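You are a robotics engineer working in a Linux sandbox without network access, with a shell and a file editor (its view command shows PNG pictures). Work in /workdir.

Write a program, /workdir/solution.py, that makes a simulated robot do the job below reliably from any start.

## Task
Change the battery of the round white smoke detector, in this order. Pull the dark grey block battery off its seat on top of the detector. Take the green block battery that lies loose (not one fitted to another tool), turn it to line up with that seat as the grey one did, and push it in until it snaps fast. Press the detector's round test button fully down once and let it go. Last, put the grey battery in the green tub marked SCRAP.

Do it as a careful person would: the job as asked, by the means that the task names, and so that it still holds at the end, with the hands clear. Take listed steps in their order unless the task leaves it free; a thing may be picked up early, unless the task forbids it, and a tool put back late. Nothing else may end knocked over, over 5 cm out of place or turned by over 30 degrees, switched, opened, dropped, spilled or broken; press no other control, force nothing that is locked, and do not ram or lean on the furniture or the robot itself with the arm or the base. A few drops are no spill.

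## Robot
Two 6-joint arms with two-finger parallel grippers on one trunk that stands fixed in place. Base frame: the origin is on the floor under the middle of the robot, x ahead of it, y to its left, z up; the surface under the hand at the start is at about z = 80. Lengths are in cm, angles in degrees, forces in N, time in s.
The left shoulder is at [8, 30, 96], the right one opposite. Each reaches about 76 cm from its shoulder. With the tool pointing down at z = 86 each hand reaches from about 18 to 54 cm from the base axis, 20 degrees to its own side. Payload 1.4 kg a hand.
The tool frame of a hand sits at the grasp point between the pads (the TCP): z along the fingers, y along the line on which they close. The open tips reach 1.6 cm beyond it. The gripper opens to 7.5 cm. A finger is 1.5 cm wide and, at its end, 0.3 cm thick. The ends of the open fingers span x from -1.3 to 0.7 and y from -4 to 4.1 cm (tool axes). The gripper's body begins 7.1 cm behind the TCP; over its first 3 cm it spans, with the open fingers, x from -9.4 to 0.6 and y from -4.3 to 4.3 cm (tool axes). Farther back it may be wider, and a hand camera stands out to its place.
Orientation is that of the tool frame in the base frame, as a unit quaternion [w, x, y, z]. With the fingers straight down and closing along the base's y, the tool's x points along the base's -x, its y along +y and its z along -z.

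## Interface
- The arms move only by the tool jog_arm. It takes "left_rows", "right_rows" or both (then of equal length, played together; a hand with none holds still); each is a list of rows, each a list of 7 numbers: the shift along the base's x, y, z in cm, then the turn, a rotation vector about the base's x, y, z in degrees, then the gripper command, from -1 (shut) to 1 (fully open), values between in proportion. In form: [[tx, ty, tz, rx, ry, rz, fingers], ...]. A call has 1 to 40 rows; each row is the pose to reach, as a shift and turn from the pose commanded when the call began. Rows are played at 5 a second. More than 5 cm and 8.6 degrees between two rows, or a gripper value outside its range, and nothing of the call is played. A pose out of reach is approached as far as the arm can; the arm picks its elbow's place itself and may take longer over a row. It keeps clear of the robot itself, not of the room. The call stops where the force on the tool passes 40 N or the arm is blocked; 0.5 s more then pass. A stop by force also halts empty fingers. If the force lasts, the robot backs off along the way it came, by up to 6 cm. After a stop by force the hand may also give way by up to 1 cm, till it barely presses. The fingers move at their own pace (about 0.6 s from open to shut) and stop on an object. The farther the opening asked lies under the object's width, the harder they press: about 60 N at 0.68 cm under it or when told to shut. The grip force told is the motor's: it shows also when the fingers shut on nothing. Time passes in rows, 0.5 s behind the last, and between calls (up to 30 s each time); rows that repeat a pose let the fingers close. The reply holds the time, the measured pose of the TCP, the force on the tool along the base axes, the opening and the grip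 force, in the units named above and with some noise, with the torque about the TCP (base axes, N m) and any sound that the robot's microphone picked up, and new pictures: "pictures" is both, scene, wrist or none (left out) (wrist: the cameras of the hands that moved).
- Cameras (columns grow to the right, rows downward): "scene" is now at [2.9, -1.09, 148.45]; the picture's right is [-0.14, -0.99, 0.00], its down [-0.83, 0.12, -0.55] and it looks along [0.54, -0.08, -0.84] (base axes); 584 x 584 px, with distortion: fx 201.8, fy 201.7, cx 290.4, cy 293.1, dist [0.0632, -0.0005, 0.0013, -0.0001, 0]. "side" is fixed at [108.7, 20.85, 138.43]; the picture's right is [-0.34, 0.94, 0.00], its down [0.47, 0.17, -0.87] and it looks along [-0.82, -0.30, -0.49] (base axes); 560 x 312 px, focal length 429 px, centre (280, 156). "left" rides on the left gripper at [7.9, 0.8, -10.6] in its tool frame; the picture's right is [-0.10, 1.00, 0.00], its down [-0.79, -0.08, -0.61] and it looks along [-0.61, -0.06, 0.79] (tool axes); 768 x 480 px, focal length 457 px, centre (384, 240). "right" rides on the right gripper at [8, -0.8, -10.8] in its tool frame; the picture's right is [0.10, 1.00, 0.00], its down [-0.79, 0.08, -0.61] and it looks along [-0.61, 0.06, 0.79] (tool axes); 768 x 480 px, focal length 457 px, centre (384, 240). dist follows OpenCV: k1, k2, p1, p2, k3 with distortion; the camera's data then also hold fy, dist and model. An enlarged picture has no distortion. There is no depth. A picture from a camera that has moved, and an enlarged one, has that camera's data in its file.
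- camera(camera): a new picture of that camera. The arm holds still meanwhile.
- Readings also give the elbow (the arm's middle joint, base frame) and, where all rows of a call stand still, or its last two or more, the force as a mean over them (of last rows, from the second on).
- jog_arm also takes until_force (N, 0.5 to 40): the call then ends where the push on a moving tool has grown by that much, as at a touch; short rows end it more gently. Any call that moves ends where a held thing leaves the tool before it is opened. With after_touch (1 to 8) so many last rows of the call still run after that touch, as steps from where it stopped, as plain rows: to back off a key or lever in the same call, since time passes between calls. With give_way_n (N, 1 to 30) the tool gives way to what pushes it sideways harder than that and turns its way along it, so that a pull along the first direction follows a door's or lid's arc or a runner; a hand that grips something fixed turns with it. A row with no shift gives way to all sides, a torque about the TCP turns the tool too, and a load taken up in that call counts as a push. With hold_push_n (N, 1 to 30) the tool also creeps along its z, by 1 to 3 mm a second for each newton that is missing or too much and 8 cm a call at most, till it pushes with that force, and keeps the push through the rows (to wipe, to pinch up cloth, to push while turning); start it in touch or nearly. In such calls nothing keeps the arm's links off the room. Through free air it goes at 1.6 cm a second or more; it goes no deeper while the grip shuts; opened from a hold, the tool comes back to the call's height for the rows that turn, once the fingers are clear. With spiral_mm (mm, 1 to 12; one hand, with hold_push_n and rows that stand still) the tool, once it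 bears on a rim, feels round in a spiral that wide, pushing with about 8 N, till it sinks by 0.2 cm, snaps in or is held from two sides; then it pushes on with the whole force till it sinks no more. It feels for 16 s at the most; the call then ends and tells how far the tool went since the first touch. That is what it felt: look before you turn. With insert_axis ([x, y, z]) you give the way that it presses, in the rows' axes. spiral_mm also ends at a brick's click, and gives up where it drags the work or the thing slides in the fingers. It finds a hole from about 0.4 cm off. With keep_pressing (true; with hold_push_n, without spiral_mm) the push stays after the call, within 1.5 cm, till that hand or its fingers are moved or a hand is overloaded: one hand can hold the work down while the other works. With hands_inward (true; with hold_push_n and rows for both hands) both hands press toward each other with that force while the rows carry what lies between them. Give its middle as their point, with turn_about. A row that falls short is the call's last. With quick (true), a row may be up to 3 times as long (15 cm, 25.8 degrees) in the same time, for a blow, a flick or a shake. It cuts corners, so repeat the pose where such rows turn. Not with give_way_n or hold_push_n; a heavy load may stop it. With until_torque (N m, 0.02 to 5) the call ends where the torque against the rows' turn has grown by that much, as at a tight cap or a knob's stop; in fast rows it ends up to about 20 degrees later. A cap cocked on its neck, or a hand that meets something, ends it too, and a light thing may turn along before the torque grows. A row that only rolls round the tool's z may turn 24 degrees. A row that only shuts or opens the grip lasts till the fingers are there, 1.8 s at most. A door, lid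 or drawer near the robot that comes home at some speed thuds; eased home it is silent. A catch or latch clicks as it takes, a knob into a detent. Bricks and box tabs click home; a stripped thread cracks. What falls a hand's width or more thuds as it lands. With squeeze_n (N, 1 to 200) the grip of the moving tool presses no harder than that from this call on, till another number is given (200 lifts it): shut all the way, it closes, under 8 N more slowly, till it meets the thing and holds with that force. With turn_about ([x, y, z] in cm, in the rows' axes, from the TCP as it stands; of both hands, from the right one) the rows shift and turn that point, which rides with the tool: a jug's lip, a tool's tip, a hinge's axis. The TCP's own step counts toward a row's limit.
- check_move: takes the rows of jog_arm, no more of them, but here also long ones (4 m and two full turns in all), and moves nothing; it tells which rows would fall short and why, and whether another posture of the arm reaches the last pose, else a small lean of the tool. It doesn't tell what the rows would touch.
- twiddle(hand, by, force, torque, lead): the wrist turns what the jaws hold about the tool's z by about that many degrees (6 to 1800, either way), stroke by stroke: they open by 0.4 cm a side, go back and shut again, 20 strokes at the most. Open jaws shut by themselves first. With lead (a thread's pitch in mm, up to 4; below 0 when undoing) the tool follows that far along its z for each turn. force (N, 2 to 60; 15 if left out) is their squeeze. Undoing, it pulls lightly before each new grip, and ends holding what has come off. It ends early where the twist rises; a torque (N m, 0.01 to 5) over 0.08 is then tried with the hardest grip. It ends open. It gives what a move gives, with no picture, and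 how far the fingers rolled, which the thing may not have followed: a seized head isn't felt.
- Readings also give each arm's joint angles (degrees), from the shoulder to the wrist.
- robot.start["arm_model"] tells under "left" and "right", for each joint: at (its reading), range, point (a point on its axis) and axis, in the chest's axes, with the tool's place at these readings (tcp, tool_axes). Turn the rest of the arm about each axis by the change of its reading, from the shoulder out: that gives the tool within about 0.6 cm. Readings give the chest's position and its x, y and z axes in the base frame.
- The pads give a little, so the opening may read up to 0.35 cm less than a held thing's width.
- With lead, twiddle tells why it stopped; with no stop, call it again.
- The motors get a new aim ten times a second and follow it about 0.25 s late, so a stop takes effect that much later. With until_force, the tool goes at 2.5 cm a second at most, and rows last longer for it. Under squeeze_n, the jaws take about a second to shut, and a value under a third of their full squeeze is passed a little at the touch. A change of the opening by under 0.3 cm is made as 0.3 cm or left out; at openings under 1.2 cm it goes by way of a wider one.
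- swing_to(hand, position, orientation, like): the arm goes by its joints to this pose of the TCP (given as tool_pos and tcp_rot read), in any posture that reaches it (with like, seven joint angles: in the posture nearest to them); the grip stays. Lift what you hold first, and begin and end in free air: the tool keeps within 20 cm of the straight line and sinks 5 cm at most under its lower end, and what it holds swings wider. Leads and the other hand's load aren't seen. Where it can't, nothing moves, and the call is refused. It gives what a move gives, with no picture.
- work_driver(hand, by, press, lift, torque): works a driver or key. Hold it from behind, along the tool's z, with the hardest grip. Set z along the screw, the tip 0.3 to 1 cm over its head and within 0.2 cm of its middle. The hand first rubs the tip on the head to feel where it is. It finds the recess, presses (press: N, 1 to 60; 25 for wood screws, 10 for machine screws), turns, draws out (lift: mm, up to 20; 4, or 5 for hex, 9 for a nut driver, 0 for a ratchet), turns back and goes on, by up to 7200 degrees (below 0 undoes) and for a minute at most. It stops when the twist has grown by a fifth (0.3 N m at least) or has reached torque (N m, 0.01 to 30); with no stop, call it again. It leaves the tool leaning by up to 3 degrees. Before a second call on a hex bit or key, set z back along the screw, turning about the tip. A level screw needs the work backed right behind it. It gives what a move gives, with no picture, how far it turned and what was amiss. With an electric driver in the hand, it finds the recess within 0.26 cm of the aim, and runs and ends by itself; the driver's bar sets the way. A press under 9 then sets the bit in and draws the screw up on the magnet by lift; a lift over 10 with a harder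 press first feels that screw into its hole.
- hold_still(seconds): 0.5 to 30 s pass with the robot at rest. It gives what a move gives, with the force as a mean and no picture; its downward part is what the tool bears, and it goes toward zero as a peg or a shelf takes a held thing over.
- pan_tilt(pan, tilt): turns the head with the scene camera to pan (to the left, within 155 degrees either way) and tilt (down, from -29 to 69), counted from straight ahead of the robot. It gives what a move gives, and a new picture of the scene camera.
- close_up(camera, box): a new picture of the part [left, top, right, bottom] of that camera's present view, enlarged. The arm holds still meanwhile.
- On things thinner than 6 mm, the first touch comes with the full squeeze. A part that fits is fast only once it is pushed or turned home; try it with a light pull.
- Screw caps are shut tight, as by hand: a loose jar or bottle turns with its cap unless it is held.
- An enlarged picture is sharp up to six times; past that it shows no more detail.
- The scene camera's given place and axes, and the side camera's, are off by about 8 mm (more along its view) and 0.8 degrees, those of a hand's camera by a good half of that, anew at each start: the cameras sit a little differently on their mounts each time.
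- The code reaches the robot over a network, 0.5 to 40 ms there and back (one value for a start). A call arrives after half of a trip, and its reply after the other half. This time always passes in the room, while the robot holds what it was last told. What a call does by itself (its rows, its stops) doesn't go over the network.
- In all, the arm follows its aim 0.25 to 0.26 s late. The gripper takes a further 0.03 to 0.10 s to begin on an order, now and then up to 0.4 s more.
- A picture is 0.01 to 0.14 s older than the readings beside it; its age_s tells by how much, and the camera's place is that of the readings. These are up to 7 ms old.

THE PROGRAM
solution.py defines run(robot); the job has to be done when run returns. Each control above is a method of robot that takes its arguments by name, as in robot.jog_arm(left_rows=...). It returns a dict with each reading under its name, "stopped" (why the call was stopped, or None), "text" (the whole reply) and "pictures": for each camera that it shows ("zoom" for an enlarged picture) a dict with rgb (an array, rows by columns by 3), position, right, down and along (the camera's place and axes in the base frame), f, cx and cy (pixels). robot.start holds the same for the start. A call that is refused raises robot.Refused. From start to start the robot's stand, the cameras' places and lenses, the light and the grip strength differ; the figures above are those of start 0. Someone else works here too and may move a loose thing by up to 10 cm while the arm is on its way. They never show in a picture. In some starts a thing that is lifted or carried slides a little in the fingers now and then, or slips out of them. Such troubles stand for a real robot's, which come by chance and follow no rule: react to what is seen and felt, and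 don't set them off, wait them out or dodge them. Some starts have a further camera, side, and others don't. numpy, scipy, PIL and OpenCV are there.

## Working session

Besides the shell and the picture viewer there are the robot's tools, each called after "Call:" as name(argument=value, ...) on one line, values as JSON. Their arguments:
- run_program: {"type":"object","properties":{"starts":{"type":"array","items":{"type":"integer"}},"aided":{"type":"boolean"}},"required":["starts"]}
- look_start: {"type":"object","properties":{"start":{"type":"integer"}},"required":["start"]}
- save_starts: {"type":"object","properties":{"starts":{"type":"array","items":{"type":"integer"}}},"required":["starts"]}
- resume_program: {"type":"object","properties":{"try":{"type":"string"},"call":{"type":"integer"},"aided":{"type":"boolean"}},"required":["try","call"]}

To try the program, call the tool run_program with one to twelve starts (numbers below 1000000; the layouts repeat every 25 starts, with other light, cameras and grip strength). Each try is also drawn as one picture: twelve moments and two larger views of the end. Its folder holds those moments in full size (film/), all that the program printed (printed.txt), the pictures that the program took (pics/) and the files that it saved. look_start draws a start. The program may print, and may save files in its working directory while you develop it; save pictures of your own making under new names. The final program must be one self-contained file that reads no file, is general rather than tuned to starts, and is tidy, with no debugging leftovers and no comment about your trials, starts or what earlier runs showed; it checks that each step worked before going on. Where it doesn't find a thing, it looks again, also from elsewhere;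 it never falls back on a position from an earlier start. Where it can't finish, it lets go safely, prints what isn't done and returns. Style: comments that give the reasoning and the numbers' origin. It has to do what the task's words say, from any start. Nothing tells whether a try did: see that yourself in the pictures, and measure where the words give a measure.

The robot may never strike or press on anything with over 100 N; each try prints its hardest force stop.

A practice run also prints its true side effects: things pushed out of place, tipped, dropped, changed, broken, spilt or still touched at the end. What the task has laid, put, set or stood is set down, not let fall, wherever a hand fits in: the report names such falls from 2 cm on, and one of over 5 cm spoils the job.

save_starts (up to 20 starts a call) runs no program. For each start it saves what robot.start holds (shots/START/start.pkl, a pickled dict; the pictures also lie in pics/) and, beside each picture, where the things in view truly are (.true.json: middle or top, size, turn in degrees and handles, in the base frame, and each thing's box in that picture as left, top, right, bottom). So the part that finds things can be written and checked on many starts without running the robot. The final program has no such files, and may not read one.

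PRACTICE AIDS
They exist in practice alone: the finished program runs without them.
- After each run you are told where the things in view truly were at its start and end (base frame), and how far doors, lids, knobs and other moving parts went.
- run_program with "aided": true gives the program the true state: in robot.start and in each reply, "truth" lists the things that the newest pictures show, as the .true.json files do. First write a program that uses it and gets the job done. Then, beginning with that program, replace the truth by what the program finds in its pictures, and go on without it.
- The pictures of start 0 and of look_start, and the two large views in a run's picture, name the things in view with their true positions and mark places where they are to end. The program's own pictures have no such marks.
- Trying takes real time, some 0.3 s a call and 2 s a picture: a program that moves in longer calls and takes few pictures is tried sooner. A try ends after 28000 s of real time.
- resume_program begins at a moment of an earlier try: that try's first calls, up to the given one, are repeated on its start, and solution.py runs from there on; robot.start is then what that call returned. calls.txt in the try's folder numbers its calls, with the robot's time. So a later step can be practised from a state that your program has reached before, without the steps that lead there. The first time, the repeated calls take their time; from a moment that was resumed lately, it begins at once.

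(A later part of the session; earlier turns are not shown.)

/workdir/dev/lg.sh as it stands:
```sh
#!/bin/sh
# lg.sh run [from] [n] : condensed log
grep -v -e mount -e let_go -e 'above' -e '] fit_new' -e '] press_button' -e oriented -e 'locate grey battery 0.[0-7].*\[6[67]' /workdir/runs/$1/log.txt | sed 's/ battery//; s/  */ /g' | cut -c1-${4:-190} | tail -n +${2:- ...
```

Call:
run_program(starts=[70,71,72,73,74,75,76,77,78,79,80,81], aided=true)

```text
start 70: the program ran to its end; ended at 210 s after 166 calls; force stops 0; side effects: none; picture: runs/060_start70/film.png
truly, at the start (base frame, cm): smoke detector middle [50.0, 10.0, 81.5], turned 0.0 degrees; smoke detector test button middle [50.0, 7.8, 83.4], slid to -0.0 (shut 0.0, open 0.4); grey block battery middle [50.0, 12.0, 83.9], turned 0.0 degrees; green offcut tub middle [52.0, -18.0, 83.5], turned -90.0 degrees; green block battery middle [50.0, 23.0, 80.8], turned 0.0 degrees; pipe offcut middle [49.2, -21.0, 81.1], turned -81.0 degrees; pipe offcut middle [52.2, -20.9, 81.1], turned -63.0 degrees; pipe offcut middle [49.2, -14.0, 81.1], turned -90.0 degrees; pipe offcut middle [52.2, -13.9, 81.1], turned -72.0 degrees; pipe offcut middle [55.2, -13.9, 81.1], turned -54.0 degrees; fixing batten middle [68.0, 37.0, 82.2], turned -90.0 degrees; oak moulding middle [67.0, -39.0, 84.0], turned -90.0 degrees; skirting sample middle [67.5, -16.0, 85.9], turned -90.0 degrees; proud nail middle [68.0, 12.0, 87.3], slid to 0.0 (shut 0.0, open 1.6); stud offcut middle [68.0, 12.0, 83.1], turned -90.0 degrees; claw hammer middle [80.8, 31.3, 81.6], turned -90.0 degrees
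truly, at the end (base frame, cm): smoke detector middle [49.9, 10.1, 81.5], turned -1.0 degrees; smoke detector test button middle [49.9, 7.9, 83.4], slid to -0.0 (shut 0.0, open 0.4); grey block battery middle [55.6, -18.1, 81.2], turned 2.0 degrees; green offcut tub middle [52.0, -18.0, 83.5], turned -90.0 degrees; pipe offcut middle [49.2, -21.0, 81.2], turned -81.0 degrees; pipe offcut middle [52.2, -20.9, 81.2], turned -63.0 degrees; green block battery middle [49.9, 12.1, 83.9], turned -1.0 degrees; pipe offcut middle [49.2, -14.0, 81.2], turned -90.0 degrees; pipe offcut middle [52.2, -13.9, 81.2], turned -72.0 degrees; oak moulding middle [67.0, -39.0, 84.0], turned -90.0 degrees; fixing batten middle [68.0, 37.0, 82.2], turned -90.0 degrees; sunk screw head middle [68.0, 27.0, 84.4], turned to -0.0 degrees (shut 0.0, open 360.0); pipe offcut middle [55.8, -12.6, 81.2], turned -51.0 degrees; glue gun trigger middle [74.1, -55.4, 88.5], slid to -0.0 (shut 0.0, open 1.2); glue gun switch middle [75.0, -57.0, 94.9], turned to -8.0 degrees (shut -8.0, open 8.0)
truly, parts that move: smoke detector test button slides from 0 (shut) to 4 (open) mm: -0 at the start, -0 to 4 on the way, -0 at the end; proud nail slides from 0 (shut) to 16 (open) mm: 0 at the start, 0 to 0 on the way, 0 at the end; glue gun switch turns from -8 (shut) to 8 (open) degrees: -8 at the start, -8 to -8 on the way, -8 at the end; middle screw head turns from 0 (shut) to 360 (open) degrees: -0 at the start, -0 to -0 on the way, -0 at the end; left screw head turns from 0 (shut) to 360 (open) degrees: -0 at the start, -0 to -0 on the way, -0 at the end; sunk screw head turns from 0 (shut) to 360 (open) degrees: -0 at the start, -0 to -0 on the way, -0 at the end; middle screw slides from 0 (shut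) to 22 (open) mm: -0 at the start, -0 to -0 on the way, -0 at the end; left screw slides from 0 (shut) to 22 (open) mm: -0 at the start, -0 to -0 on the way, -0 at the end
done: pull off the grey battery
done: snap in the green battery
done: press the test button
done: put the grey battery in the tub

start 71: the program ran to its end; ended at 185 s after 145 calls; force stops 0; side effects: none; picture: runs/060_start71/film.png
truly, at the start (base frame, cm): smoke detector middle [50.0, 0.0, 81.5], turned 0.0 degrees; smoke detector test button middle [50.0, -2.2, 83.4], slid to -0.0 (shut 0.0, open 0.4); grey block battery middle [50.0, 2.0, 83.9], turned 0.0 degrees; green offcut tub middle [52.0, -28.0, 83.5], turned -90.0 degrees; pipe offcut middle [49.2, -31.0, 81.1], turned -81.0 degrees; pipe offcut middle [49.2, -24.0, 81.1], turned -90.0 degrees; pipe offcut middle [52.2, -30.9, 81.1], turned -63.0 degrees; pipe offcut middle [52.2, -23.9, 81.1], turned -72.0 degrees; pipe offcut middle [55.2, -23.9, 81.1], turned -54.0 degrees; green block battery middle [50.0, 13.0, 80.8], turned 0.0 degrees; fixing batten middle [68.0, 27.0, 82.2], turned -90.0 degrees; skirting sample middle [67.5, -26.0, 85.9], turned -90.0 degrees; oak moulding middle [67.0, -49.0, 84.0], turned -90.0 degrees; stud offcut middle [68.0, 2.0, 83.1], turned -90.0 degrees; fluted dowel middle [81.0, -30.0, 85.2], slid to 0.0 (shut 0.0, open 2.5); claw hammer middle [80.8, 21.3, 81.6], turned -90.0 degrees
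truly, at the end (base frame, cm): smoke detector middle [50.0, 0.1, 81.5], turned 1.0 degrees; smoke detector test button middle [50.0, -2.1, 83.4], slid to -0.0 (shut 0.0, open 0.4); grey block battery middle [55.1, -28.5, 81.2], turned -1.0 degrees; green offcut tub middle [52.0, -28.0, 83.5], turned -90.0 degrees; pipe offcut middle [49.2, -31.0, 81.1], turned -81.0 degrees; pipe offcut middle [52.2, -30.9, 81.2], turned -63.0 degrees; pipe offcut middle [49.2, -24.0, 81.1], turned -90.0 degrees; pipe offcut middle [52.2, -23.9, 81.1], turned -72.0 degrees; pipe offcut middle [55.2, -23.3, 81.1], turned -50.0 degrees; oak moulding middle [67.0, -49.0, 84.0], turned -90.0 degrees; fixing batten middle [68.0, 27.0, 82.2], turned -90.0 degrees; skirting sample middle [67.5, -26.0, 85.9], turned -90.0 degrees; green block battery middle [49.9, 2.1, 83.9], turned 0.0 degrees; sunk screw head middle [68.0, 17.0, 84.4], turned to -0.0 degrees (shut 0.0, open 360.0)
truly, parts that move: smoke detector test button slides from 0 (shut) to 4 (open) mm: -0 at the start, -0 to 4 on the way, -0 at the end; fluted dowel slides from 0 (shut) to 25 (open) mm: 0 at the start, 0 to 0 on the way, 0 at the end; left screw head turns from 0 (shut) to 360 (open) degrees: -0 at the start, -0 to -0 on the way, -0 at the end; middle screw head turns from 0 (shut) to 360 (open) degrees: -0 at the start, -0 to -0 on the way, -0 at the end; sunk screw head turns from 0 (shut) to 360 (open) degrees: -0 at the start, -0 to -0 on the way, -0 at the end; middle screw slides from 0 (shut) to 22 (open) mm: -0 at the start, -0 to -0 on the way, -0 at the end; proud nail slides from 0 (shut) to 16 (open) mm: 0 at the start, 0 to 0 on the way, 0 at the end; left screw slides from 0 (shut) to 22 (open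) mm: -0 at the start, -0 to -0 on the way, -0 at the end
done: pull off the grey battery
done: snap in the green battery
done: press the test button
done: put the grey battery in the tub

start 72: the program ran to its end; ended at 151 s after 120 calls; force stops 0; side effects: none; picture: runs/060_start72/film.png
truly, at the start (base frame, cm): smoke detector middle [45.0, 5.0, 81.5], turned 0.0 degrees; smoke detector test button middle [45.0, 2.8, 83.4], slid to -0.0 (shut 0.0, open 0.4); grey block battery middle [45.0, 7.0, 83.9], turned 0.0 degrees; green offcut tub middle [47.0, -23.0, 83.5], turned -90.0 degrees; green block battery middle [45.0, 18.0, 80.8], turned 0.0 degrees; pipe offcut middle [44.2, -26.0, 81.1], turned -81.0 degrees; pipe offcut middle [47.2, -25.9, 81.1], turned -63.0 degrees; pipe offcut middle [44.2, -19.0, 81.1], turned -90.0 degrees; pipe offcut middle [47.2, -18.9, 81.1], turned -72.0 degrees; pipe offcut middle [50.2, -18.9, 81.1], turned -54.0 degrees; fixing batten middle [63.0, 32.0, 82.2], turned -90.0 degrees; proud nail middle [63.0, 7.0, 87.3], slid to 0.0 (shut 0.0, open 1.6); stud offcut middle [63.0, 7.0, 83.1], turned -90.0 degrees; skirting sample middle [62.5, -21.0, 85.9], turned -90.0 degrees; oak moulding middle [62.0, -44.0, 84.0], turned -90.0 degrees; claw hammer middle [75.8, 26.3, 81.6], turned -90.0 degrees
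truly, at the end (base frame, cm): smoke detector middle [45.0, 4.9, 81.5], turned 0.0 degrees; smoke detector test button middle [45.0, 2.7, 83.4], slid to -0.0 (shut 0.0, open 0.4); grey block battery middle [50.2, -23.4, 81.2], turned 0.0 degrees; green offcut tub middle [47.0, -23.0, 83.5], turned -90.0 degrees; pipe offcut middle [44.2, -26.0, 81.1], turned -81.0 degrees; pipe offcut middle [47.2, -25.9, 81.1], turned -63.0 degrees; pipe offcut middle [44.2, -19.0, 81.1], turned -90.0 degrees; pipe offcut middle [47.2, -18.9, 81.1], turned -72.0 degrees; pipe offcut middle [50.9, -17.9, 81.2], turned -52.0 degrees; oak moulding middle [62.0, -44.0, 84.0], turned -90.0 degrees; fixing batten middle [63.0, 32.0, 82.2], turned -90.0 degrees; sunk screw head middle [63.0, 22.0, 84.4], turned to -0.0 degrees (shut 0.0, open 360.0); green block battery middle [45.0, 6.9, 83.9], turned 0.0 degrees; skirting sample middle [62.5, -21.0, 85.9], turned -90.0 degrees; glue gun trigger middle [69.1, -60.4, 88.5], slid to -0.0 (shut 0.0, open 1.2); glue gun switch middle [70.0, -62.0, 94.9], turned to -8.0 degrees (shut -8.0, open 8.0)
truly, parts that move: smoke detector test button slides from 0 (shut) to 4 (open) mm: -0 at the start, -0 to 4 on the way, -0 at the end; proud nail slides from 0 (shut) to 16 (open) mm: 0 at the start, 0 to 0 on the way, 0 at the end; glue gun trigger slides from 0 (shut) to 12 (open) mm: -0 at the start, -0 to -0 on the way, -0 at the end; glue gun switch turns from -8 (shut) to 8 (open) degrees: -8 at the start, -8 to -8 on the way, -8 at the end; left screw head turns from 0 (shut) to 360 (open) degrees: -0 at the start, -0 to -0 on the way, -0 at the end; middle screw head turns from 0 (shut) to 360 (open) degrees: -0 at the start, -0 to -0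 on the way, -0 at the end; sunk screw head turns from 0 (shut) to 360 (open) degrees: -0 at the start, -0 to -0 on the way, -0 at the end; left screw slides from 0 (shut) to 22 (open) mm: -0 at the start, -0 to -0 on the way, -0 at the end
done: pull off the grey battery
done: snap in the green battery
done: press the test button
done: put the grey battery in the tub

start 73: the program ran to its end; ended at 156 s after 116 calls; force stops 0; side effects: none; picture: runs/060_start73/film.png
truly, at the start (base frame, cm): smoke detector middle [50.0, 5.0, 81.5], turned 0.0 degrees; smoke detector test button middle [50.0, 2.8, 83.4], slid to -0.0 (shut 0.0, open 0.4); grey block battery middle [50.0, 7.0, 83.9], turned 0.0 degrees; green offcut tub middle [52.0, -23.0, 83.5], turned -90.0 degrees; pipe offcut middle [49.2, -26.0, 81.1], turned -81.0 degrees; pipe offcut middle [52.2, -25.9, 81.1], turned -63.0 degrees; pipe offcut middle [49.2, -19.0, 81.1], turned -90.0 degrees; green block battery middle [50.0, 18.0, 80.8], turned 0.0 degrees; pipe offcut middle [52.2, -18.9, 81.1], turned -72.0 degrees; pipe offcut middle [55.2, -18.9, 81.1], turned -54.0 degrees; fixing batten middle [68.0, 32.0, 82.2], turned -90.0 degrees; skirting sample middle [67.5, -21.0, 85.9], turned -90.0 degrees; oak moulding middle [67.0, -44.0, 84.0], turned -90.0 degrees; stud offcut middle [68.0, 7.0, 83.1], turned -90.0 degrees; claw hammer middle [80.8, 26.3, 81.6], turned -90.0 degrees; fluted dowel middle [81.0, -25.0, 85.2], slid to 0.0 (shut 0.0, open 2.5)
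truly, at the end (base frame, cm): smoke detector middle [49.9, 5.2, 81.5], turned 0.0 degrees; smoke detector test button middle [49.9, 3.0, 83.4], slid to -0.0 (shut 0.0, open 0.4); grey block battery middle [55.2, -23.4, 81.2], turned 0.0 degrees; green offcut tub middle [52.0, -23.0, 83.5], turned -90.0 degrees; pipe offcut middle [49.2, -26.0, 81.1], turned -81.0 degrees; pipe offcut middle [52.2, -25.9, 81.1], turned -63.0 degrees; pipe offcut middle [49.2, -19.0, 81.1], turned -90.0 degrees; pipe offcut middle [52.2, -18.9, 81.1], turned -72.0 degrees; pipe offcut middle [55.3, -18.7, 81.1], turned -49.0 degrees; oak moulding middle [67.0, -44.0, 84.0], turned -90.0 degrees; fixing batten middle [68.0, 32.0, 82.2], turned -90.0 degrees; green block battery middle [49.9, 7.2, 83.9], turned 0.0 degrees; sunk screw head middle [68.0, 22.0, 84.4], turned to -0.0 degrees (shut 0.0, open 360.0); skirting sample middle [67.5, -21.0, 85.9], turned -90.0 degrees
truly, parts that move: smoke detector test button slides from 0 (shut) to 4 (open) mm: -0 at the start, -0 to 4 on the way, -0 at the end; fluted dowel slides from 0 (shut) to 25 (open) mm: 0 at the start, 0 to 0 on the way, 0 at the end; left screw head turns from 0 (shut) to 360 (open) degrees: -0 at the start, -0 to -0 on the way, -0 at the end; middle screw head turns from 0 (shut) to 360 (open) degrees: -0 at the start, -0 to -0 on the way, -0 at the end; sunk screw head turns from 0 (shut) to 360 (open) degrees: -0 at the start, -0 to -0 on the way, -0 at the end; middle screw slides from 0 (shut) to 22 (open) mm: -0 at the start, -0 to -0 on the way, -0 at the end; proud nail slides from 0 (shut) to 16 (open) mm: 0 at the start, 0 to 0 on the way, 0 at the end; left screw slides from 0 (shut) to 22 (open)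 mm: -0 at the start, -0 to -0 on the way, -0 at the end
done: pull off the grey battery
done: snap in the green battery
done: press the test button
done: put the grey battery in the tub

start 74: the program ran to its end; ended at 175 s after 130 calls; force stops 0; side effects: none; picture: runs/060_start74/film.png
truly, at the start (base frame, cm): smoke detector middle [50.0, 0.0, 81.5], turned 0.0 degrees; smoke detector test button middle [50.0, -2.2, 83.4], slid to -0.0 (shut 0.0, open 0.4); grey block battery middle [50.0, 2.0, 83.9], turned 0.0 degrees; green offcut tub middle [52.0, -28.0, 83.5], turned -90.0 degrees; pipe offcut middle [49.2, -31.0, 81.1], turned -81.0 degrees; pipe offcut middle [49.2, -24.0, 81.1], turned -90.0 degrees; pipe offcut middle [52.2, -30.9, 81.1], turned -63.0 degrees; pipe offcut middle [52.2, -23.9, 81.1], turned -72.0 degrees; pipe offcut middle [55.2, -23.9, 81.1], turned -54.0 degrees; green block battery middle [50.0, 13.0, 80.8], turned 0.0 degrees; middle screw head middle [68.0, 27.0, 86.6], turned to -0.0 degrees (shut 0.0, open 360.0); fixing batten middle [68.0, 27.0, 82.2], turned -90.0 degrees; skirting sample middle [67.5, -26.0, 85.9], turned -90.0 degrees; oak moulding middle [67.0, -49.0, 84.0], turned -90.0 degrees; proud nail middle [68.0, 2.0, 87.3], slid to 0.0 (shut 0.0, open 1.6); stud offcut middle [68.0, 2.0, 83.1], turned -90.0 degrees
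truly, at the end (base frame, cm): smoke detector middle [49.9, 0.2, 81.5], turned 1.0 degrees; smoke detector test button middle [50.0, -2.0, 83.4], slid to -0.0 (shut 0.0, open 0.4); grey block battery middle [55.2, -28.3, 81.2], turned 0.0 degrees; green offcut tub middle [52.0, -28.0, 83.5], turned -90.0 degrees; pipe offcut middle [49.2, -31.0, 81.2], turned -81.0 degrees; pipe offcut middle [52.2, -30.9, 81.2], turned -63.0 degrees; pipe offcut middle [49.2, -24.0, 81.2], turned -90.0 degrees; pipe offcut middle [52.2, -23.9, 81.2], turned -72.0 degrees; pipe offcut middle [55.1, -23.5, 81.1], turned -52.0 degrees; middle screw head middle [68.0, 27.0, 86.6], turned to -0.0 degrees (shut 0.0, open 360.0); oak moulding middle [67.0, -49.0, 84.0], turned -90.0 degrees; fixing batten middle [68.0, 27.0, 82.2], turned -90.0 degrees; green block battery middle [49.9, 2.2, 83.9], turned 0.0 degrees; skirting sample middle [67.5, -26.0, 85.9], turned -90.0 degrees; sunk screw head middle [68.0, 17.0, 84.4], turned to -0.0 degrees (shut 0.0, open 360.0)
truly, parts that move: smoke detector test button slides from 0 (shut) to 4 (open) mm: -0 at the start, -0 to 4 on the way, -0 at the end; middle screw head turns from 0 (shut) to 360 (open) degrees: -0 at the start, -0 to -0 on the way, -0 at the end; proud nail slides from 0 (shut) to 16 (open) mm: 0 at the start, 0 to 0 on the way, 0 at the end; fluted dowel slides from 0 (shut) to 25 (open) mm: 0 at the start, 0 to 0 on the way, 0 at the end; left screw head turns from 0 (shut) to 360 (open) degrees: -0 at the start, -0 to -0 on the way, -0 at the end; sunk screw head turns from 0 (shut) to 360 (open) degrees: -0 at the start, -0 to -0 on the way, -0 at the end; middle screw slides from 0 (shut) to 22 (open) mm: -0 at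 the start, -0 to -0 on the way, -0 at the end; left screw slides from 0 (shut) to 22 (open) mm: -0 at the start, -0 to -0 on the way, -0 at the end
done: pull off the grey battery
done: snap in the green battery
done: press the test button
done: put the grey battery in the tub

start 75: the program ran to its end; ended at 200 s after 154 calls; force stops 0; side effects: none; picture: runs/060_start75/film.png
truly, at the start (base frame, cm): smoke detector middle [50.0, 10.0, 81.5], turned 0.0 degrees; smoke detector test button middle [50.0, 7.8, 83.4], slid to -0.0 (shut 0.0, open 0.4); grey block battery middle [50.0, 12.0, 83.9], turned 0.0 degrees; green offcut tub middle [52.0, -18.0, 83.5], turned -90.0 degrees; green block battery middle [50.0, 23.0, 80.8], turned 0.0 degrees; pipe offcut middle [49.2, -21.0, 81.1], turned -81.0 degrees; pipe offcut middle [52.2, -20.9, 81.1], turned -63.0 degrees; pipe offcut middle [49.2, -14.0, 81.1], turned -90.0 degrees; pipe offcut middle [52.2, -13.9, 81.1], turned -72.0 degrees; pipe offcut middle [55.2, -13.9, 81.1], turned -54.0 degrees; oak moulding middle [67.0, -39.0, 84.0], turned -90.0 degrees; fixing batten middle [68.0, 37.0, 82.2], turned -90.0 degrees; skirting sample middle [67.5, -16.0, 85.9], turned -90.0 degrees; proud nail middle [68.0, 12.0, 87.3], slid to 0.0 (shut 0.0, open 1.6); stud offcut middle [68.0, 12.0, 83.1], turned -90.0 degrees; claw hammer middle [80.8, 31.3, 81.6], turned -90.0 degrees
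truly, at the end (base frame, cm): smoke detector middle [49.8, 10.1, 81.5], turned 0.0 degrees; smoke detector test button middle [49.8, 7.9, 83.4], slid to -0.0 (shut 0.0, open 0.4); grey block battery middle [55.3, -18.3, 81.2], turned 0.0 degrees; green offcut tub middle [52.0, -18.0, 83.5], turned -90.0 degrees; pipe offcut middle [49.2, -21.0, 81.2], turned -81.0 degrees; pipe offcut middle [52.2, -20.9, 81.2], turned -63.0 degrees; pipe offcut middle [49.2, -14.0, 81.2], turned -90.0 degrees; pipe offcut middle [52.2, -13.9, 81.2], turned -72.0 degrees; green block battery middle [49.8, 12.1, 83.9], turned 0.0 degrees; oak moulding middle [67.0, -39.0, 84.0], turned -90.0 degrees; pipe offcut middle [55.8, -12.9, 81.2], turned -52.0 degrees; fixing batten middle [68.0, 37.0, 82.2], turned -90.0 degrees; sunk screw head middle [68.0, 27.0, 84.4], turned to -0.0 degrees (shut 0.0, open 360.0); skirting sample middle [67.5, -16.0, 85.9], turned -90.0 degrees
truly, parts that move: smoke detector test button slides from 0 (shut) to 4 (open) mm: -0 at the start, -0 to 4 on the way, -0 at the end; proud nail slides from 0 (shut) to 16 (open) mm: 0 at the start, 0 to 0 on the way, 0 at the end; glue gun switch turns from -8 (shut) to 8 (open) degrees: -8 at the start, -8 to -8 on the way, -8 at the end; middle screw head turns from 0 (shut) to 360 (open) degrees: -0 at the start, -0 to -0 on the way, -0 at the end; left screw head turns from 0 (shut) to 360 (open) degrees: -0 at the start, -0 to -0 on the way, -0 at the end; sunk screw head turns from 0 (shut) to 360 (open) degrees: -0 at the start, -0 to -0 on the way, -0 at the end; middle screw slides from 0 (shut) to 22 (open) mm: -0 at the start, -0 to -0 on the way, -0 at the end; left screw slides from 0 (shut)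 to 22 (open) mm: -0 at the start, -0 to -0 on the way, -0 at the end
done: pull off the grey battery
done: snap in the green battery
done: press the test button
done: put the grey battery in the tub

start 76: the program ran to its end; ended at 175 s after 126 calls; force stops 0; side effects: none; picture: runs/060_start76/film.png
truly, at the start (base frame, cm): smoke detector middle [50.0, 0.0, 81.5], turned 0.0 degrees; smoke detector test button middle [50.0, -2.2, 83.4], slid to -0.0 (shut 0.0, open 0.4); grey block battery middle [50.0, 2.0, 83.9], turned 0.0 degrees; green offcut tub middle [52.0, -28.0, 83.5], turned -90.0 degrees; pipe offcut middle [49.2, -31.0, 81.1], turned -81.0 degrees; pipe offcut middle [49.2, -24.0, 81.1], turned -90.0 degrees; pipe offcut middle [52.2, -30.9, 81.1], turned -63.0 degrees; pipe offcut middle [52.2, -23.9, 81.1], turned -72.0 degrees; pipe offcut middle [55.2, -23.9, 81.1], turned -54.0 degrees; green block battery middle [50.0, 13.0, 80.8], turned 0.0 degrees; fixing batten middle [68.0, 27.0, 82.2], turned -90.0 degrees; skirting sample middle [67.5, -26.0, 85.9], turned -90.0 degrees; oak moulding middle [67.0, -49.0, 84.0], turned -90.0 degrees; stud offcut middle [68.0, 2.0, 83.1], turned -90.0 degrees; fluted dowel middle [81.0, -30.0, 85.2], slid to 0.0 (shut 0.0, open 2.5); dowel joint block middle [81.0, -30.0, 82.0], turned -90.0 degrees
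truly, at the end (base frame, cm): smoke detector middle [50.1, 0.2, 81.5], turned 0.0 degrees; smoke detector test button middle [50.1, -2.0, 83.4], slid to -0.0 (shut 0.0, open 0.4); grey block battery middle [55.3, -28.4, 81.2], turned -1.0 degrees; green offcut tub middle [52.0, -28.0, 83.5], turned -90.0 degrees; pipe offcut middle [49.2, -31.0, 81.2], turned -81.0 degrees; pipe offcut middle [52.2, -30.9, 81.2], turned -63.0 degrees; pipe offcut middle [49.2, -24.0, 81.2], turned -90.0 degrees; pipe offcut middle [52.2, -23.9, 81.2], turned -72.0 degrees; pipe offcut middle [55.9, -22.9, 81.2], turned -52.0 degrees; oak moulding middle [67.0, -49.0, 84.0], turned -90.0 degrees; skirting sample middle [67.5, -26.0, 85.9], turned -90.0 degrees; fixing batten middle [68.0, 27.0, 82.2], turned -90.0 degrees
truly, parts that move: smoke detector test button slides from 0 (shut) to 4 (open) mm: -0 at the start, -0 to 4 on the way, -0 at the end; fluted dowel slides from 0 (shut) to 25 (open) mm: 0 at the start, 0 to 0 on the way, 0 at the end; left screw head turns from 0 (shut) to 360 (open) degrees: -0 at the start, -0 to -0 on the way, -0 at the end; middle screw head turns from 0 (shut) to 360 (open) degrees: -0 at the start, -0 to -0 on the way, -0 at the end; sunk screw head turns from 0 (shut) to 360 (open) degrees: -0 at the start, -0 to -0 on the way, -0 at the end; middle screw slides from 0 (shut) to 22 (open) mm: -0 at the start, -0 to -0 on the way, -0 at the end; proud nail slides from 0 (shut) to 16 (open) mm: 0 at the start, 0 to 0 on the way, 0 at the end; left screw slides from 0 (shut) to 22 (open) mm: -0 at the start, -0 to -0 on the way, -0 at the end
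done: pull off the grey battery
done: snap in the green battery
done: press the test button
done: put the grey battery in the tub

start 77: the program ran to its end; ended at 168 s after 135 calls; force stops 0; side effects: none; picture: runs/060_start77/film.png
truly, at the start (base frame, cm): smoke detector middle [45.0, 5.0, 81.5], turned 0.0 degrees; smoke detector test button middle [45.0, 2.8, 83.4], slid to -0.0 (shut 0.0, open 0.4); grey block battery middle [45.0, 7.0, 83.9], turned 0.0 degrees; green offcut tub middle [47.0, -23.0, 83.5], turned -90.0 degrees; green block battery middle [45.0, 18.0, 80.8], turned 0.0 degrees; pipe offcut middle [44.2, -26.0, 81.1], turned -81.0 degrees; pipe offcut middle [47.2, -25.9, 81.1], turned -63.0 degrees; pipe offcut middle [44.2, -19.0, 81.1], turned -90.0 degrees; pipe offcut middle [47.2, -18.9, 81.1], turned -72.0 degrees; pipe offcut middle [50.2, -18.9, 81.1], turned -54.0 degrees; fixing batten middle [63.0, 32.0, 82.2], turned -90.0 degrees; sunk screw head middle [63.0, 22.0, 84.4], turned to -0.0 degrees (shut 0.0, open 360.0); stud offcut middle [63.0, 7.0, 83.1], turned -90.0 degrees; skirting sample middle [62.5, -21.0, 85.9], turned -90.0 degrees; oak moulding middle [62.0, -44.0, 84.0], turned -90.0 degrees; claw hammer middle [75.8, 26.3, 81.6], turned -90.0 degrees
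truly, at the end (base frame, cm): smoke detector middle [44.8, 5.1, 81.5], turned 1.0 degrees; smoke detector test button middle [44.9, 2.9, 83.4], slid to -0.0 (shut 0.0, open 0.4); grey block battery middle [50.3, -23.5, 81.2], turned 1.0 degrees; green offcut tub middle [47.0, -23.0, 83.5], turned -90.0 degrees; pipe offcut middle [44.2, -26.0, 81.1], turned -81.0 degrees; pipe offcut middle [47.2, -25.9, 81.1], turned -63.0 degrees; pipe offcut middle [44.2, -19.0, 81.1], turned -90.0 degrees; pipe offcut middle [47.2, -18.9, 81.1], turned -72.0 degrees; pipe offcut middle [50.2, -18.8, 81.1], turned -53.0 degrees; oak moulding middle [62.0, -44.0, 84.0], turned -90.0 degrees; fixing batten middle [63.0, 32.0, 82.2], turned -90.0 degrees; green block battery middle [44.8, 7.1, 83.9], turned 0.0 degrees; sunk screw head middle [63.0, 22.0, 84.4], turned to -0.0 degrees (shut 0.0, open 360.0); skirting sample middle [62.5, -21.0, 85.9], turned -90.0 degrees; glue gun trigger middle [69.1, -60.4, 88.5], slid to -0.0 (shut 0.0, open 1.2); glue gun switch middle [70.0, -62.0, 94.9], turned to -8.0 degrees (shut -8.0, open 8.0)
truly, parts that move: smoke detector test button slides from 0 (shut) to 4 (open) mm: -0 at the start, -0 to 4 on the way, -0 at the end; sunk screw head turns from 0 (shut) to 360 (open) degrees: -0 at the start, -0 to -0 on the way, -0 at the end; glue gun trigger slides from 0 (shut) to 12 (open) mm: -0 at the start, -0 to -0 on the way, -0 at the end; glue gun switch turns from -8 (shut) to 8 (open) degrees: -8 at the start, -8 to -8 on the way, -8 at the end; left screw head turns from 0 (shut) to 360 (open) degrees: -0 at the start, -0 to -0 on the way, -0 at the end; middle screw head turns from 0 (shut) to 360 (open) degrees: -0 at the start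, -0 to -0 on the way, -0 at the end; middle screw slides from 0 (shut) to 22 (open) mm: -0 at the start, -0 to -0 on the way, -0 at the end; proud nail slides from 0 (shut) to 16 (open) mm: 0 at the start, 0 to 0 on the way, 0 at the end
done: pull off the grey battery
done: snap in the green battery
done: press the test button
done: put the grey battery in the tub

start 78: the program ran to its end; ended at 214 s after 173 calls; force stops 0; side effects: none; picture: runs/060_start78/film.png
truly, at the start (base frame, cm): smoke detector middle [50.0, 5.0, 81.5], turned 0.0 degrees; smoke detector test button middle [50.0, 2.8, 83.4], slid to -0.0 (shut 0.0, open 0.4); grey block battery middle [50.0, 7.0, 83.9], turned 0.0 degrees; green offcut tub middle [52.0, -23.0, 83.5], turned -90.0 degrees; pipe offcut middle [49.2, -26.0, 81.1], turned -81.0 degrees; pipe offcut middle [52.2, -25.9, 81.1], turned -63.0 degrees; pipe offcut middle [49.2, -19.0, 81.1], turned -90.0 degrees; green block battery middle [50.0, 18.0, 80.8], turned 0.0 degrees; pipe offcut middle [52.2, -18.9, 81.1], turned -72.0 degrees; pipe offcut middle [55.2, -18.9, 81.1], turned -54.0 degrees; fixing batten middle [68.0, 32.0, 82.2], turned -90.0 degrees; skirting sample middle [67.5, -21.0, 85.9], turned -90.0 degrees; oak moulding middle [67.0, -44.0, 84.0], turned -90.0 degrees; stud offcut middle [68.0, 7.0, 83.1], turned -90.0 degrees; claw hammer middle [80.8, 26.3, 81.6], turned -90.0 degrees; dowel joint block middle [81.0, -25.0, 82.0], turned -90.0 degrees
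truly, at the end (base frame, cm): smoke detector middle [50.0, 5.0, 81.5], turned -1.0 degrees; smoke detector test button middle [50.0, 2.8, 83.4], slid to -0.0 (shut 0.0, open 0.4); grey block battery middle [55.4, -23.0, 81.2], turned 0.0 degrees; green offcut tub middle [52.0, -23.0, 83.5], turned -90.0 degrees; pipe offcut middle [49.2, -26.0, 81.2], turned -81.0 degrees; pipe offcut middle [52.2, -25.9, 81.2], turned -63.0 degrees; pipe offcut middle [49.2, -19.0, 81.2], turned -90.0 degrees; pipe offcut middle [52.2, -18.9, 81.2], turned -72.0 degrees; pipe offcut middle [55.8, -17.6, 81.2], turned -51.0 degrees; oak moulding middle [67.0, -44.0, 84.0], turned -90.0 degrees; fixing batten middle [68.0, 32.0, 82.2], turned -90.0 degrees; green block battery middle [50.0, 7.0, 83.9], turned -1.0 degrees; sunk screw head middle [68.0, 22.0, 84.4], turned to -0.0 degrees (shut 0.0, open 360.0); skirting sample middle [67.5, -21.0, 85.9], turned -90.0 degrees
truly, parts that move: smoke detector test button slides from 0 (shut) to 4 (open) mm: -0 at the start, -0 to 4 on the way, -0 at the end; left screw head turns from 0 (shut) to 360 (open) degrees: -0 at the start, -0 to -0 on the way, -0 at the end; middle screw head turns from 0 (shut) to 360 (open) degrees: -0 at the start, -0 to -0 on the way, -0 at the end; sunk screw head turns from 0 (shut) to 360 (open) degrees: -0 at the start, -0 to -0 on the way, -0 at the end; middle screw slides from 0 (shut) to 22 (open) mm: -0 at the start, -0 to -0 on the way, -0 at the end; proud nail slides from 0 (shut) to 16 (open) mm: 0 at the start, 0 to 0 on the way, 0 at the end; left screw slides from 0 (shut) to 22 (open) mm: -0 at the start, -0 to -0 on the way, -0 at the end
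done: pull off the grey battery
done: snap in the green battery
done: press the test button
done: put the grey battery in the tub

start 79: the program ran to its end; ended at 191 s after 149 calls; force stops 0; side effects: none; picture: runs/060_start79/film.png
truly, at the start (base frame, cm): smoke detector middle [50.0, 10.0, 81.5], turned 0.0 degrees; smoke detector test button middle [50.0, 7.8, 83.4], slid to -0.0 (shut 0.0, open 0.4); grey block battery middle [50.0, 12.0, 83.9], turned 0.0 degrees; green offcut tub middle [52.0, -18.0, 83.5], turned -90.0 degrees; green block battery middle [50.0, 23.0, 80.8], turned 0.0 degrees; pipe offcut middle [49.2, -21.0, 81.1], turned -81.0 degrees; pipe offcut middle [52.2, -20.9, 81.1], turned -63.0 degrees; pipe offcut middle [49.2, -14.0, 81.1], turned -90.0 degrees; pipe offcut middle [52.2, -13.9, 81.1], turned -72.0 degrees; pipe offcut middle [55.2, -13.9, 81.1], turned -54.0 degrees; oak moulding middle [67.0, -39.0, 84.0], turned -90.0 degrees; fixing batten middle [68.0, 37.0, 82.2], turned -90.0 degrees; skirting sample middle [67.5, -16.0, 85.9], turned -90.0 degrees; proud nail middle [68.0, 12.0, 87.3], slid to 0.0 (shut 0.0, open 1.6); stud offcut middle [68.0, 12.0, 83.1], turned -90.0 degrees; claw hammer middle [80.8, 31.3, 81.6], turned -90.0 degrees
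truly, at the end (base frame, cm): smoke detector middle [49.9, 10.2, 81.5], turned 1.0 degrees; smoke detector test button middle [49.9, 8.0, 83.4], slid to -0.0 (shut 0.0, open 0.4); grey block battery middle [55.6, -17.8, 81.2], turned -2.0 degrees; green offcut tub middle [52.0, -18.0, 83.5], turned -90.0 degrees; pipe offcut middle [49.2, -21.0, 81.2], turned -81.0 degrees; pipe offcut middle [52.2, -20.9, 81.2], turned -63.0 degrees; green block battery middle [49.8, 12.2, 83.9], turned -1.0 degrees; pipe offcut middle [49.2, -14.0, 81.2], turned -90.0 degrees; oak moulding middle [67.0, -39.0, 84.0], turned -90.0 degrees; fixing batten middle [68.0, 37.0, 82.2], turned -90.0 degrees; pipe offcut middle [52.2, -13.9, 81.2], turned -72.0 degrees; sunk screw head middle [68.0, 27.0, 84.4], turned to -0.0 degrees (shut 0.0, open 360.0); pipe offcut middle [55.5, -12.9, 81.2], turned -51.0 degrees; glue gun trigger middle [74.1, -55.4, 88.5], slid to -0.0 (shut 0.0, open 1.2); glue gun switch middle [75.0, -57.0, 94.9], turned to -8.0 degrees (shut -8.0, open 8.0); proud nail middle [68.0, 12.0, 87.3], slid to 0.0 (shut 0.0, open 1.6)
truly, parts that move: smoke detector test button slides from 0 (shut) to 4 (open) mm: -0 at the start, -0 to 4 on the way, -0 at the end; proud nail slides from 0 (shut) to 16 (open) mm: 0 at the start, 0 to 0 on the way, 0 at the end; fluted dowel slides from 0 (shut) to 25 (open) mm: 0 at the start, 0 to 0 on the way, 0 at the end; glue gun switch turns from -8 (shut) to 8 (open) degrees: -8 at the start, -8 to -8 on the way, -8 at the end; middle screw head turns from 0 (shut) to 360 (open) degrees: -0 at the start, -0 to -0 on the way, -0 at the end; left screw head turns from 0 (shut) to 360 (open) degrees: -0 at the start, -0 to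 -0 on the way, -0 at the end; sunk screw head turns from 0 (shut) to 360 (open) degrees: -0 at the start, -0 to -0 on the way, -0 at the end; middle screw slides from 0 (shut) to 22 (open) mm: -0 at the start, -0 to -0 on the way, -0 at the end
done: pull off the grey battery
done: snap in the green battery
done: press the test button
done: put the grey battery in the tub

start 80: the program ran to its end; ended at 175 s after 127 calls; force stops 0; side effects: none; picture: runs/060_start80/film.png
truly, at the start (base frame, cm): smoke detector middle [50.0, 0.0, 81.5], turned 0.0 degrees; smoke detector test button middle [50.0, -2.2, 83.4], slid to -0.0 (shut 0.0, open 0.4); grey block battery middle [50.0, 2.0, 83.9], turned 0.0 degrees; green offcut tub middle [52.0, -28.0, 83.5], turned -90.0 degrees; pipe offcut middle [49.2, -31.0, 81.1], turned -81.0 degrees; pipe offcut middle [49.2, -24.0, 81.1], turned -90.0 degrees; pipe offcut middle [52.2, -30.9, 81.1], turned -63.0 degrees; pipe offcut middle [52.2, -23.9, 81.1], turned -72.0 degrees; pipe offcut middle [55.2, -23.9, 81.1], turned -54.0 degrees; green block battery middle [50.0, 13.0, 80.8], turned 0.0 degrees; fixing batten middle [68.0, 27.0, 82.2], turned -90.0 degrees; skirting sample middle [67.5, -26.0, 85.9], turned -90.0 degrees; oak moulding middle [67.0, -49.0, 84.0], turned -90.0 degrees; proud nail middle [68.0, 2.0, 87.3], slid to 0.0 (shut 0.0, open 1.6); stud offcut middle [68.0, 2.0, 83.1], turned -90.0 degrees; fluted dowel middle [81.0, -30.0, 85.2], slid to 0.0 (shut 0.0, open 2.5)
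truly, at the end (base frame, cm): smoke detector middle [50.2, 0.1, 81.5], turned 0.0 degrees; smoke detector test button middle [50.2, -2.1, 83.4], slid to -0.0 (shut 0.0, open 0.4); grey block battery middle [55.3, -28.4, 81.2], turned 0.0 degrees; green offcut tub middle [52.0, -28.0, 83.5], turned -90.0 degrees; pipe offcut middle [49.2, -31.0, 81.2], turned -81.0 degrees; pipe offcut middle [52.2, -30.9, 81.2], turned -63.0 degrees; pipe offcut middle [49.2, -24.0, 81.2], turned -90.0 degrees; pipe offcut middle [52.2, -23.9, 81.2], turned -72.0 degrees; pipe offcut middle [56.5, -22.2, 81.2], turned -51.0 degrees; oak moulding middle [67.0, -49.0, 84.0], turned -90.0 degrees; fixing batten middle [68.0, 27.0, 82.2], turned -90.0 degrees; skirting sample middle [67.5, -26.0, 85.9], turned -90.0 degrees; sunk screw head middle [68.0, 17.0, 84.4], turned to -0.0 degrees (shut 0.0, open 360.0); green block battery middle [50.1, 2.1, 83.9], turned 0.0 degrees
truly, parts that move: smoke detector test button slides from 0 (shut) to 4 (open) mm: -0 at the start, -0 to 4 on the way, -0 at the end; proud nail slides from 0 (shut) to 16 (open) mm: 0 at the start, 0 to 0 on the way, 0 at the end; fluted dowel slides from 0 (shut) to 25 (open) mm: 0 at the start, 0 to 0 on the way, 0 at the end; left screw head turns from 0 (shut) to 360 (open) degrees: -0 at the start, -0 to -0 on the way, -0 at the end; middle screw head turns from 0 (shut) to 360 (open) degrees: -0 at the start, -0 to -0 on the way, -0 at the end; sunk screw head turns from 0 (shut) to 360 (open) degrees: -0 at the start, -0 to -0 on the way, -0 at the end; middle screw slides from 0 (shut) to 22 (open) mm: -0 at the start, -0 to -0 on the way, -0 at the end; left screw slides from 0 (shut) to 22 (open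) mm: -0 at the start, -0 to -0 on the way, -0 at the end
done: pull off the grey battery
done: snap in the green battery
done: press the test button
done: put the grey battery in the tub

start 81: the program ran to its end; ended at 169 s after 137 calls; force stops 0; side effects: none; picture: runs/060_start81/film.png
truly, at the start (base frame, cm): smoke detector middle [45.0, 5.0, 81.5], turned 0.0 degrees; smoke detector test button middle [45.0, 2.8, 83.4], slid to -0.0 (shut 0.0, open 0.4); grey block battery middle [45.0, 7.0, 83.9], turned 0.0 degrees; green offcut tub middle [47.0, -23.0, 83.5], turned -90.0 degrees; green block battery middle [45.0, 18.0, 80.8], turned 0.0 degrees; pipe offcut middle [44.2, -26.0, 81.1], turned -81.0 degrees; pipe offcut middle [47.2, -25.9, 81.1], turned -63.0 degrees; pipe offcut middle [44.2, -19.0, 81.1], turned -90.0 degrees; pipe offcut middle [47.2, -18.9, 81.1], turned -72.0 degrees; pipe offcut middle [50.2, -18.9, 81.1], turned -54.0 degrees; fixing batten middle [63.0, 32.0, 82.2], turned -90.0 degrees; proud nail middle [63.0, 7.0, 87.3], slid to 0.0 (shut 0.0, open 1.6); stud offcut middle [63.0, 7.0, 83.1], turned -90.0 degrees; skirting sample middle [62.5, -21.0, 85.9], turned -90.0 degrees; oak moulding middle [62.0, -44.0, 84.0], turned -90.0 degrees; claw hammer middle [75.8, 26.3, 81.6], turned -90.0 degrees
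truly, at the end (base frame, cm): smoke detector middle [44.8, 5.1, 81.5], turned 1.0 degrees; smoke detector test button middle [44.9, 2.9, 83.4], slid to -0.0 (shut 0.0, open 0.4); grey block battery middle [50.2, -23.0, 81.2], turned -1.0 degrees; green offcut tub middle [47.0, -23.0, 83.5], turned -90.0 degrees; pipe offcut middle [44.2, -26.0, 81.2], turned -81.0 degrees; pipe offcut middle [47.2, -25.9, 81.2], turned -63.0 degrees; pipe offcut middle [44.2, -19.0, 81.2], turned -90.0 degrees; pipe offcut middle [47.2, -18.9, 81.2], turned -72.0 degrees; oak moulding middle [62.0, -44.0, 84.0], turned -90.0 degrees; pipe offcut middle [50.9, -17.6, 81.2], turned -51.0 degrees; fixing batten middle [63.0, 32.0, 82.2], turned -90.0 degrees; sunk screw head middle [63.0, 22.0, 84.4], turned to -0.0 degrees (shut 0.0, open 360.0); green block battery middle [44.8, 7.1, 83.9], turned 0.0 degrees; skirting sample middle [62.5, -21.0, 85.9], turned -90.0 degrees; glue gun trigger middle [69.1, -60.4, 88.5], slid to -0.0 (shut 0.0, open 1.2); glue gun switch middle [70.0, -62.0, 94.9], turned to -8.0 degrees (shut -8.0, open 8.0)
truly, parts that move: smoke detector test button slides from 0 (shut) to 4 (open) mm: -0 at the start, -0 to 4 on the way, -0 at the end; proud nail slides from 0 (shut) to 16 (open) mm: 0 at the start, 0 to 0 on the way, 0 at the end; glue gun trigger slides from 0 (shut) to 12 (open) mm: -0 at the start, -0 to -0 on the way, -0 at the end; glue gun switch turns from -8 (shut) to 8 (open) degrees: -8 at the start, -8 to -8 on the way, -8 at the end; left screw head turns from 0 (shut) to 360 (open) degrees: -0 at the start, -0 to -0 on the way, -0 at the end; middle screw head turns from 0 (shut) to 360 (open) degrees: -0 at the start, -0 to -0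 on the way, -0 at the end; sunk screw head turns from 0 (shut) to 360 (open) degrees: -0 at the start, -0 to -0 on the way, -0 at the end; middle screw slides from 0 (shut) to 22 (open) mm: -0 at the start, -0 to -0 on the way, -0 at the end
done: pull off the grey battery
done: snap in the green battery
done: press the test button
done: put the grey battery in the tub
```

```bash
cd /workdir; python3 dev/stats.py 060 | cut -c1-900 | grep -E '060/.. pushes|pin_det|press_b|push_home'; grep -l -E 'reach|FAILED' runs/060_*/log.txt; for s in 70 78; do sh dev/lg.sh 060_start$s 0 300 150 | sed -n '/push_home/,/snap/p' | grep -E 'MISS|heard|push l|settle'; echo; done
```

```text
060/70 pushes 4 misses 9 clicks 1 [166 t210] END ; 060/71 pushes 2 misses 7 clicks 1 [145 t185] END ; 060/72 pushes 1 misses 3 clicks 1 [120 t151] END ; 060/73 pushes 1 misses 3 clicks 1 [116 t156] END ; 060/74 pushes 1 misses 3 clicks 1 [130 t175] END ; 060/75 pushes 4 misses 9 clicks 1 [154 t200] END ; 060/76 pushes 1 misses 3 clicks 1 [126 t175] END ; 060/77 pushes 2 misses 5 clicks 1 [135 t168] END ; 060/78 pushes 4 misses 9 clicks 1 [173 t214] END ; 060/79 pushes 2 misses 5 clicks 1 [149 t191] END ; 060/80 pushes 1 misses 3 clicks 1 [127 t175] END ; 060/81 pushes 2 misses 5 clicks 1 [137 t169] END ; 
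pin_detector smoke detector 1 n 12 share min 0.86 (060/80) 2nd 0.86 med 0.92 | shown min 0.75 (060/76)
pin_detector smoke detector 2 n 12 share min 0.78 (060/81) 2nd 0.78 med 0.81 | shown min 0.69 (060/75)
pin_detector smoke detector 3 n 12 share min 0.74 (060/73) 2nd 0.77 med 0.83 | shown min 0.73 (060/74)
pin_detector grey battery   1 n 12 share min 0.86 (060/70) 2nd 0.86 med 0.90 | shown min 1.00 (060/70)
push_home    green battery  1 n 12 share min 1.00 (060/75) 2nd 1.00 med 1.00 | shown min 0.43 (060/75)
push_home    smoke detector 1 n 12 share min 0.81 (060/76) 2nd 0.85 med 0.87 | shown min 0.60 (060/78)
push_home    green battery  2 n 12 share min 1.00 (060/79) 2nd 1.00 med 1.00 | shown min 0.42 (060/79)
push_home    smoke detector 2 n 12 share min 0.78 (060/76) 2nd 0.84 med 0.88 | shown min 0.57 (060/78)
push_home    green battery  3 n 52 share min 0.98 (060/78) 2nd 1.00 med 1.00 | shown min 0.42 (060/79)
push_home    smoke detector 3 n 52 share min 0.80 (060/76) 2nd 0.81 med 0.89 | shown min 0.52 (060/76)
press_button smoke detector 1 n 12 share min 0.76 (060/71) 2nd 0.78 med 0.85 | shown min 0.60 (060/79)
[63 t81] MISS [-0.36 -0.18 1.44 0.18 -1.7 0.34] true [-0.63 -0.2 1.55] yaw 1.0 tilt 1
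[64 t83] settle l [0.1, 0.5] [49.37 12.3 85.85] err [ 0.05 -0.02 -0.01 0.1 0.05 0.1 ] F [-6.5, 2.0, -0.3] w 2.51
[66 t83] MISS [ 0.01 -0.14 0.83 0.36 0.16 -0.05] true [-0.23 -0.1 0.95] yaw 1.0 tilt 2
[71 t88] settle l [0.08, 0.5] [49.38 12.47 85.54] err [ 0.03 0.03 -0.05 0.01 -0.09 0.01] F [5.7, -2.7, -0.5] w 2.51
[74 t90] MISS [-0.03 0.06 0.02 -0.09 -0.05 0.2 ] true [-0.23 0.1 0.15] yaw 1.0 tilt 1
[75 t93] push l [20.0] [48.76 12.52 84.37] err [-0.52 0.15 -0.72 0.25 1.16 0.03] F [-4.0, 2.0, 16.0] w 2.51
[76 t96] push l [1] [49.02 12.47 84.89] err [-0.26 0.1 -0.2 0.12 0.36 0.02] F [-1.1, 1.0, -0.3] w 2.51
[78 t98] settle l [0.1, 0.5] [49.38 12.31 85.82] err [ 0.06 0. -0.05 -0.04 -0.05 -0.14] F [2.5, -1.0, -0.5] w 2.51
[80 t98] MISS [ 0.08 0.03 0.74 -0. -0.94 -0.05] true [-0.03 0. 0.85] yaw 0.0 tilt 1
[83 t102] settle l [0.08, 0.5] [49.38 12.25 85.61] err [ 0.06 -0.02 0.03 0.11 0.12 -0.03] F [-5.0, 2.4, 1.0] w 2.51
[86 t103] MISS [-0.05 -0.04 0.09 -0.06 0.18 0.04] true [-0.23 0. 0.25] yaw 1.0 tilt 2
[87 t106] push l [21.0] [48.79 12.42 84.34] err [-0.48 0.08 -0.78 0.27 1.16 -0.08] F [-1.1, -0.9, 20.1] w 2.51
[88 t109] push l [1] [49.08 12.46 84.84] err [-0.19 0.12 -0.28 0.12 0.22 0.02] F [-0.6, -1.2, -0.1] w 2.51
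[90 t112] settle l [0.1, 0.5] [49.18 12.33 85.8 ] err [ 0.06 -0.05 -0.03 -0.04 -0.04 -0.07] F [0.6, -0.5, -1.8] w 2.51
[92 t112] MISS [-0.09 0.01 0.69 -0.16 -1.47 -0.03] true [-0.33 0. 0.85] yaw 1.0 tilt 0
[97 t118] settle l [0.08, 0.5] [49.04 12.31 85.45] err [-0.07 -0.02 -0.15 0.08 0.26 -0.11] F [4.2, -2.1, -0.9] w 2.51
[100 t119] MISS [-0.32 -0.02 -0.02 0.01 -0.11 -0.06] true [-0.53 0. 0.15] yaw 0.0 tilt 1
[101 t123] push l [22.0] [48.47 12.42 84.39] err [-0.53 0.03 -0.69 0.28 1.39 -0.09] F [-1.9, 2.3, 17.6] w 2.51
[102 t126] push l [1] [48.75 12.49 84.91] err [-0.25 0.1 -0.17 0.11 0.7 0.13] F [2.4, -1.1, 0.1] w 2.51
[108 t132] settle l [0.1, 0.5] [49.66 12.35 85.98] err [ 0.14 -0.05 0.08 -0.02 -0.33 0.17] F [-0.2, 0.0, -0.6] w 2.51
[110 t132] MISS [ 0.36 -0.05 0.96 0.04 -0.35 0.24] true [0.17 0. 1.05] yaw 1.0 tilt 1
[113 t135] settle l [0.08, 0.5] [49.47 12.4 85.62] err [-0.02 0.01 0.02 -0.04 0.1 -0.01] F [0.8, -1.4, -0.3] w 2.51
[116 t136] MISS [ 0.16 -0.02 0.12 -0.22 -0.2 0.02] true [-0.03 0. 0.25] yaw 0.0 tilt 1
[117 t140] heard: snap

[67 t85] MISS [-0.13 -0.11 1.56 0.04 -1.72 -0.21] true [-0.23 -0.2 1.65] yaw 1.0 tilt 1
[73 t92] settle l [0.1, 0.5] [50.12 5.87 86.17] err [ 0.07 -0.12 0.03 -0.07 -0.32 0.02] F [3.7, -2.6, -2.2] w 2.51
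[75 t92] MISS [ 0.08 -0.13 0.74 0.01 -0.12 -0.03] true [-0.03 -0.2 0.85] yaw 1.0 tilt 1
[81 t98] settle l [0.08, 0.5] [49.93 6.21 85.63] err [-0.12 0.21 -0.27 0.34 0.45 0.15] F [0.7, -0.9, -3.1] w 2.51
[84 t100] MISS [-0.11 0. 0.08 0.19 0.14 0.13] true [-0.13 0. 0.15] yaw 1.0 tilt 1
[85 t103] push l [20.0] [49.58 6.14 84.83] err [-0.35 0.15 -0.63 0.45 1.04 -0.05] F [-0.6, 0.7, 15.9] w 2.51
[86 t106] push l [1] [49.89 6.03 85.4 ] err [-0.04 0.04 -0.06 0.11 0. 0.02] F [4.1, -2.3, 1.7] w 2.51
[88 t109] settle l [0.1, 0.5] [50.02 6.04 86.07] err [-0.02 0.05 -0.11 0.01 0.26 -0.14] F [2.4, -1.1, -2.0] w 2.51
[90 t109] MISS [-0.1 -0.07 0.65 0.04 0.21 -0.33] true [-0.23 -0.1 0.75] yaw 0.0 tilt 1
[94 t114] settle l [0.08, 0.5] [50.13 6.16 85.96] err [0.02 0.05 0.04 0.08 0.07 0.03] F [-4.8, 2.8, -0.7] w 2.51
[97 t115] MISS [-0.22 0.08 0. 0.08 0.39 -0.06] true [-0.33 0. 0.05] yaw 0.0 tilt 1
[98 t119] push l [21.0] [49.47 6.3 84.81] err [-0.39 0.15 -0.58 0.43 1.18 0.06] F [2.8, -1.4, 17.3] w 2.51
[99 t121] push l [1] [49.7 6.18 85.25] err [-0.16 0.03 -0.14 0.11 0.36 0.01] F [-4.6, 1.7, -0.5] w 2.51
[103 t126] settle l [0.1, 0.5] [49.79 6.12 86.2 ] err [-0.08 0.04 0.01 0.04 -0.08 0.05] F [1.0, 0.3, 0.3] w 2.51
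[105 t126] MISS [-0.23 0.1 0.81 -0.07 -0.42 0.08] true [-0.3 0.1 0.85] yaw -1.0 tilt 1
[108 t130] settle l [0.08, 0.5] [49.84 6.06 85.96] err [0.02 0.04 0.07 0.19 0.27 0.01] F [0.9, -1.4, -0.9] w 2.51
[111 t132] MISS [-0.28 0.06 -0.06 0.11 0.23 0.14] true [-0.3 0. 0.05] yaw -1.0 tilt 1
[112 t135] push l [22.0] [49.3 6.25 84.71] err [-0.46 0.22 -0.61 0.33 1.29 -0.08] F [2.4, -0.6, 18.4] w 2.51
[113 t138] push l [1] [49.63 6.31 85.21] err [-0.13 0.28 -0.11 0.19 0.48 0.14] F [5.9, -2.9, 1.5] w 2.51
[116 t141] settle l [0.1, 0.5] [50.16 5.99 86.13] err [-0.08 0.02 -0.05 0.14 0.12 -0.09] F [-1.4, 0.8, 0.4] w 2.51
[118 t141] MISS [ 0.07 -0.11 0.84 -0.01 -0.25 -0.33] true [ 0. -0.1 0.95] yaw -1.0 tilt 1
[121 t145] settle l [0.08, 0.5] [50.28 6.05 86.04] err [ 0. -0.06 0.12 0.05 -0.03 0.03] F [-3.4, 0.4, -1.6] w 2.51
[124 t146] MISS [ 0.15 -0.01 0.07 -0.04 -0.01 -0.07] true [0.1 0. 0.15] yaw -1.0 tilt 1
[125 t150] heard: snap
```

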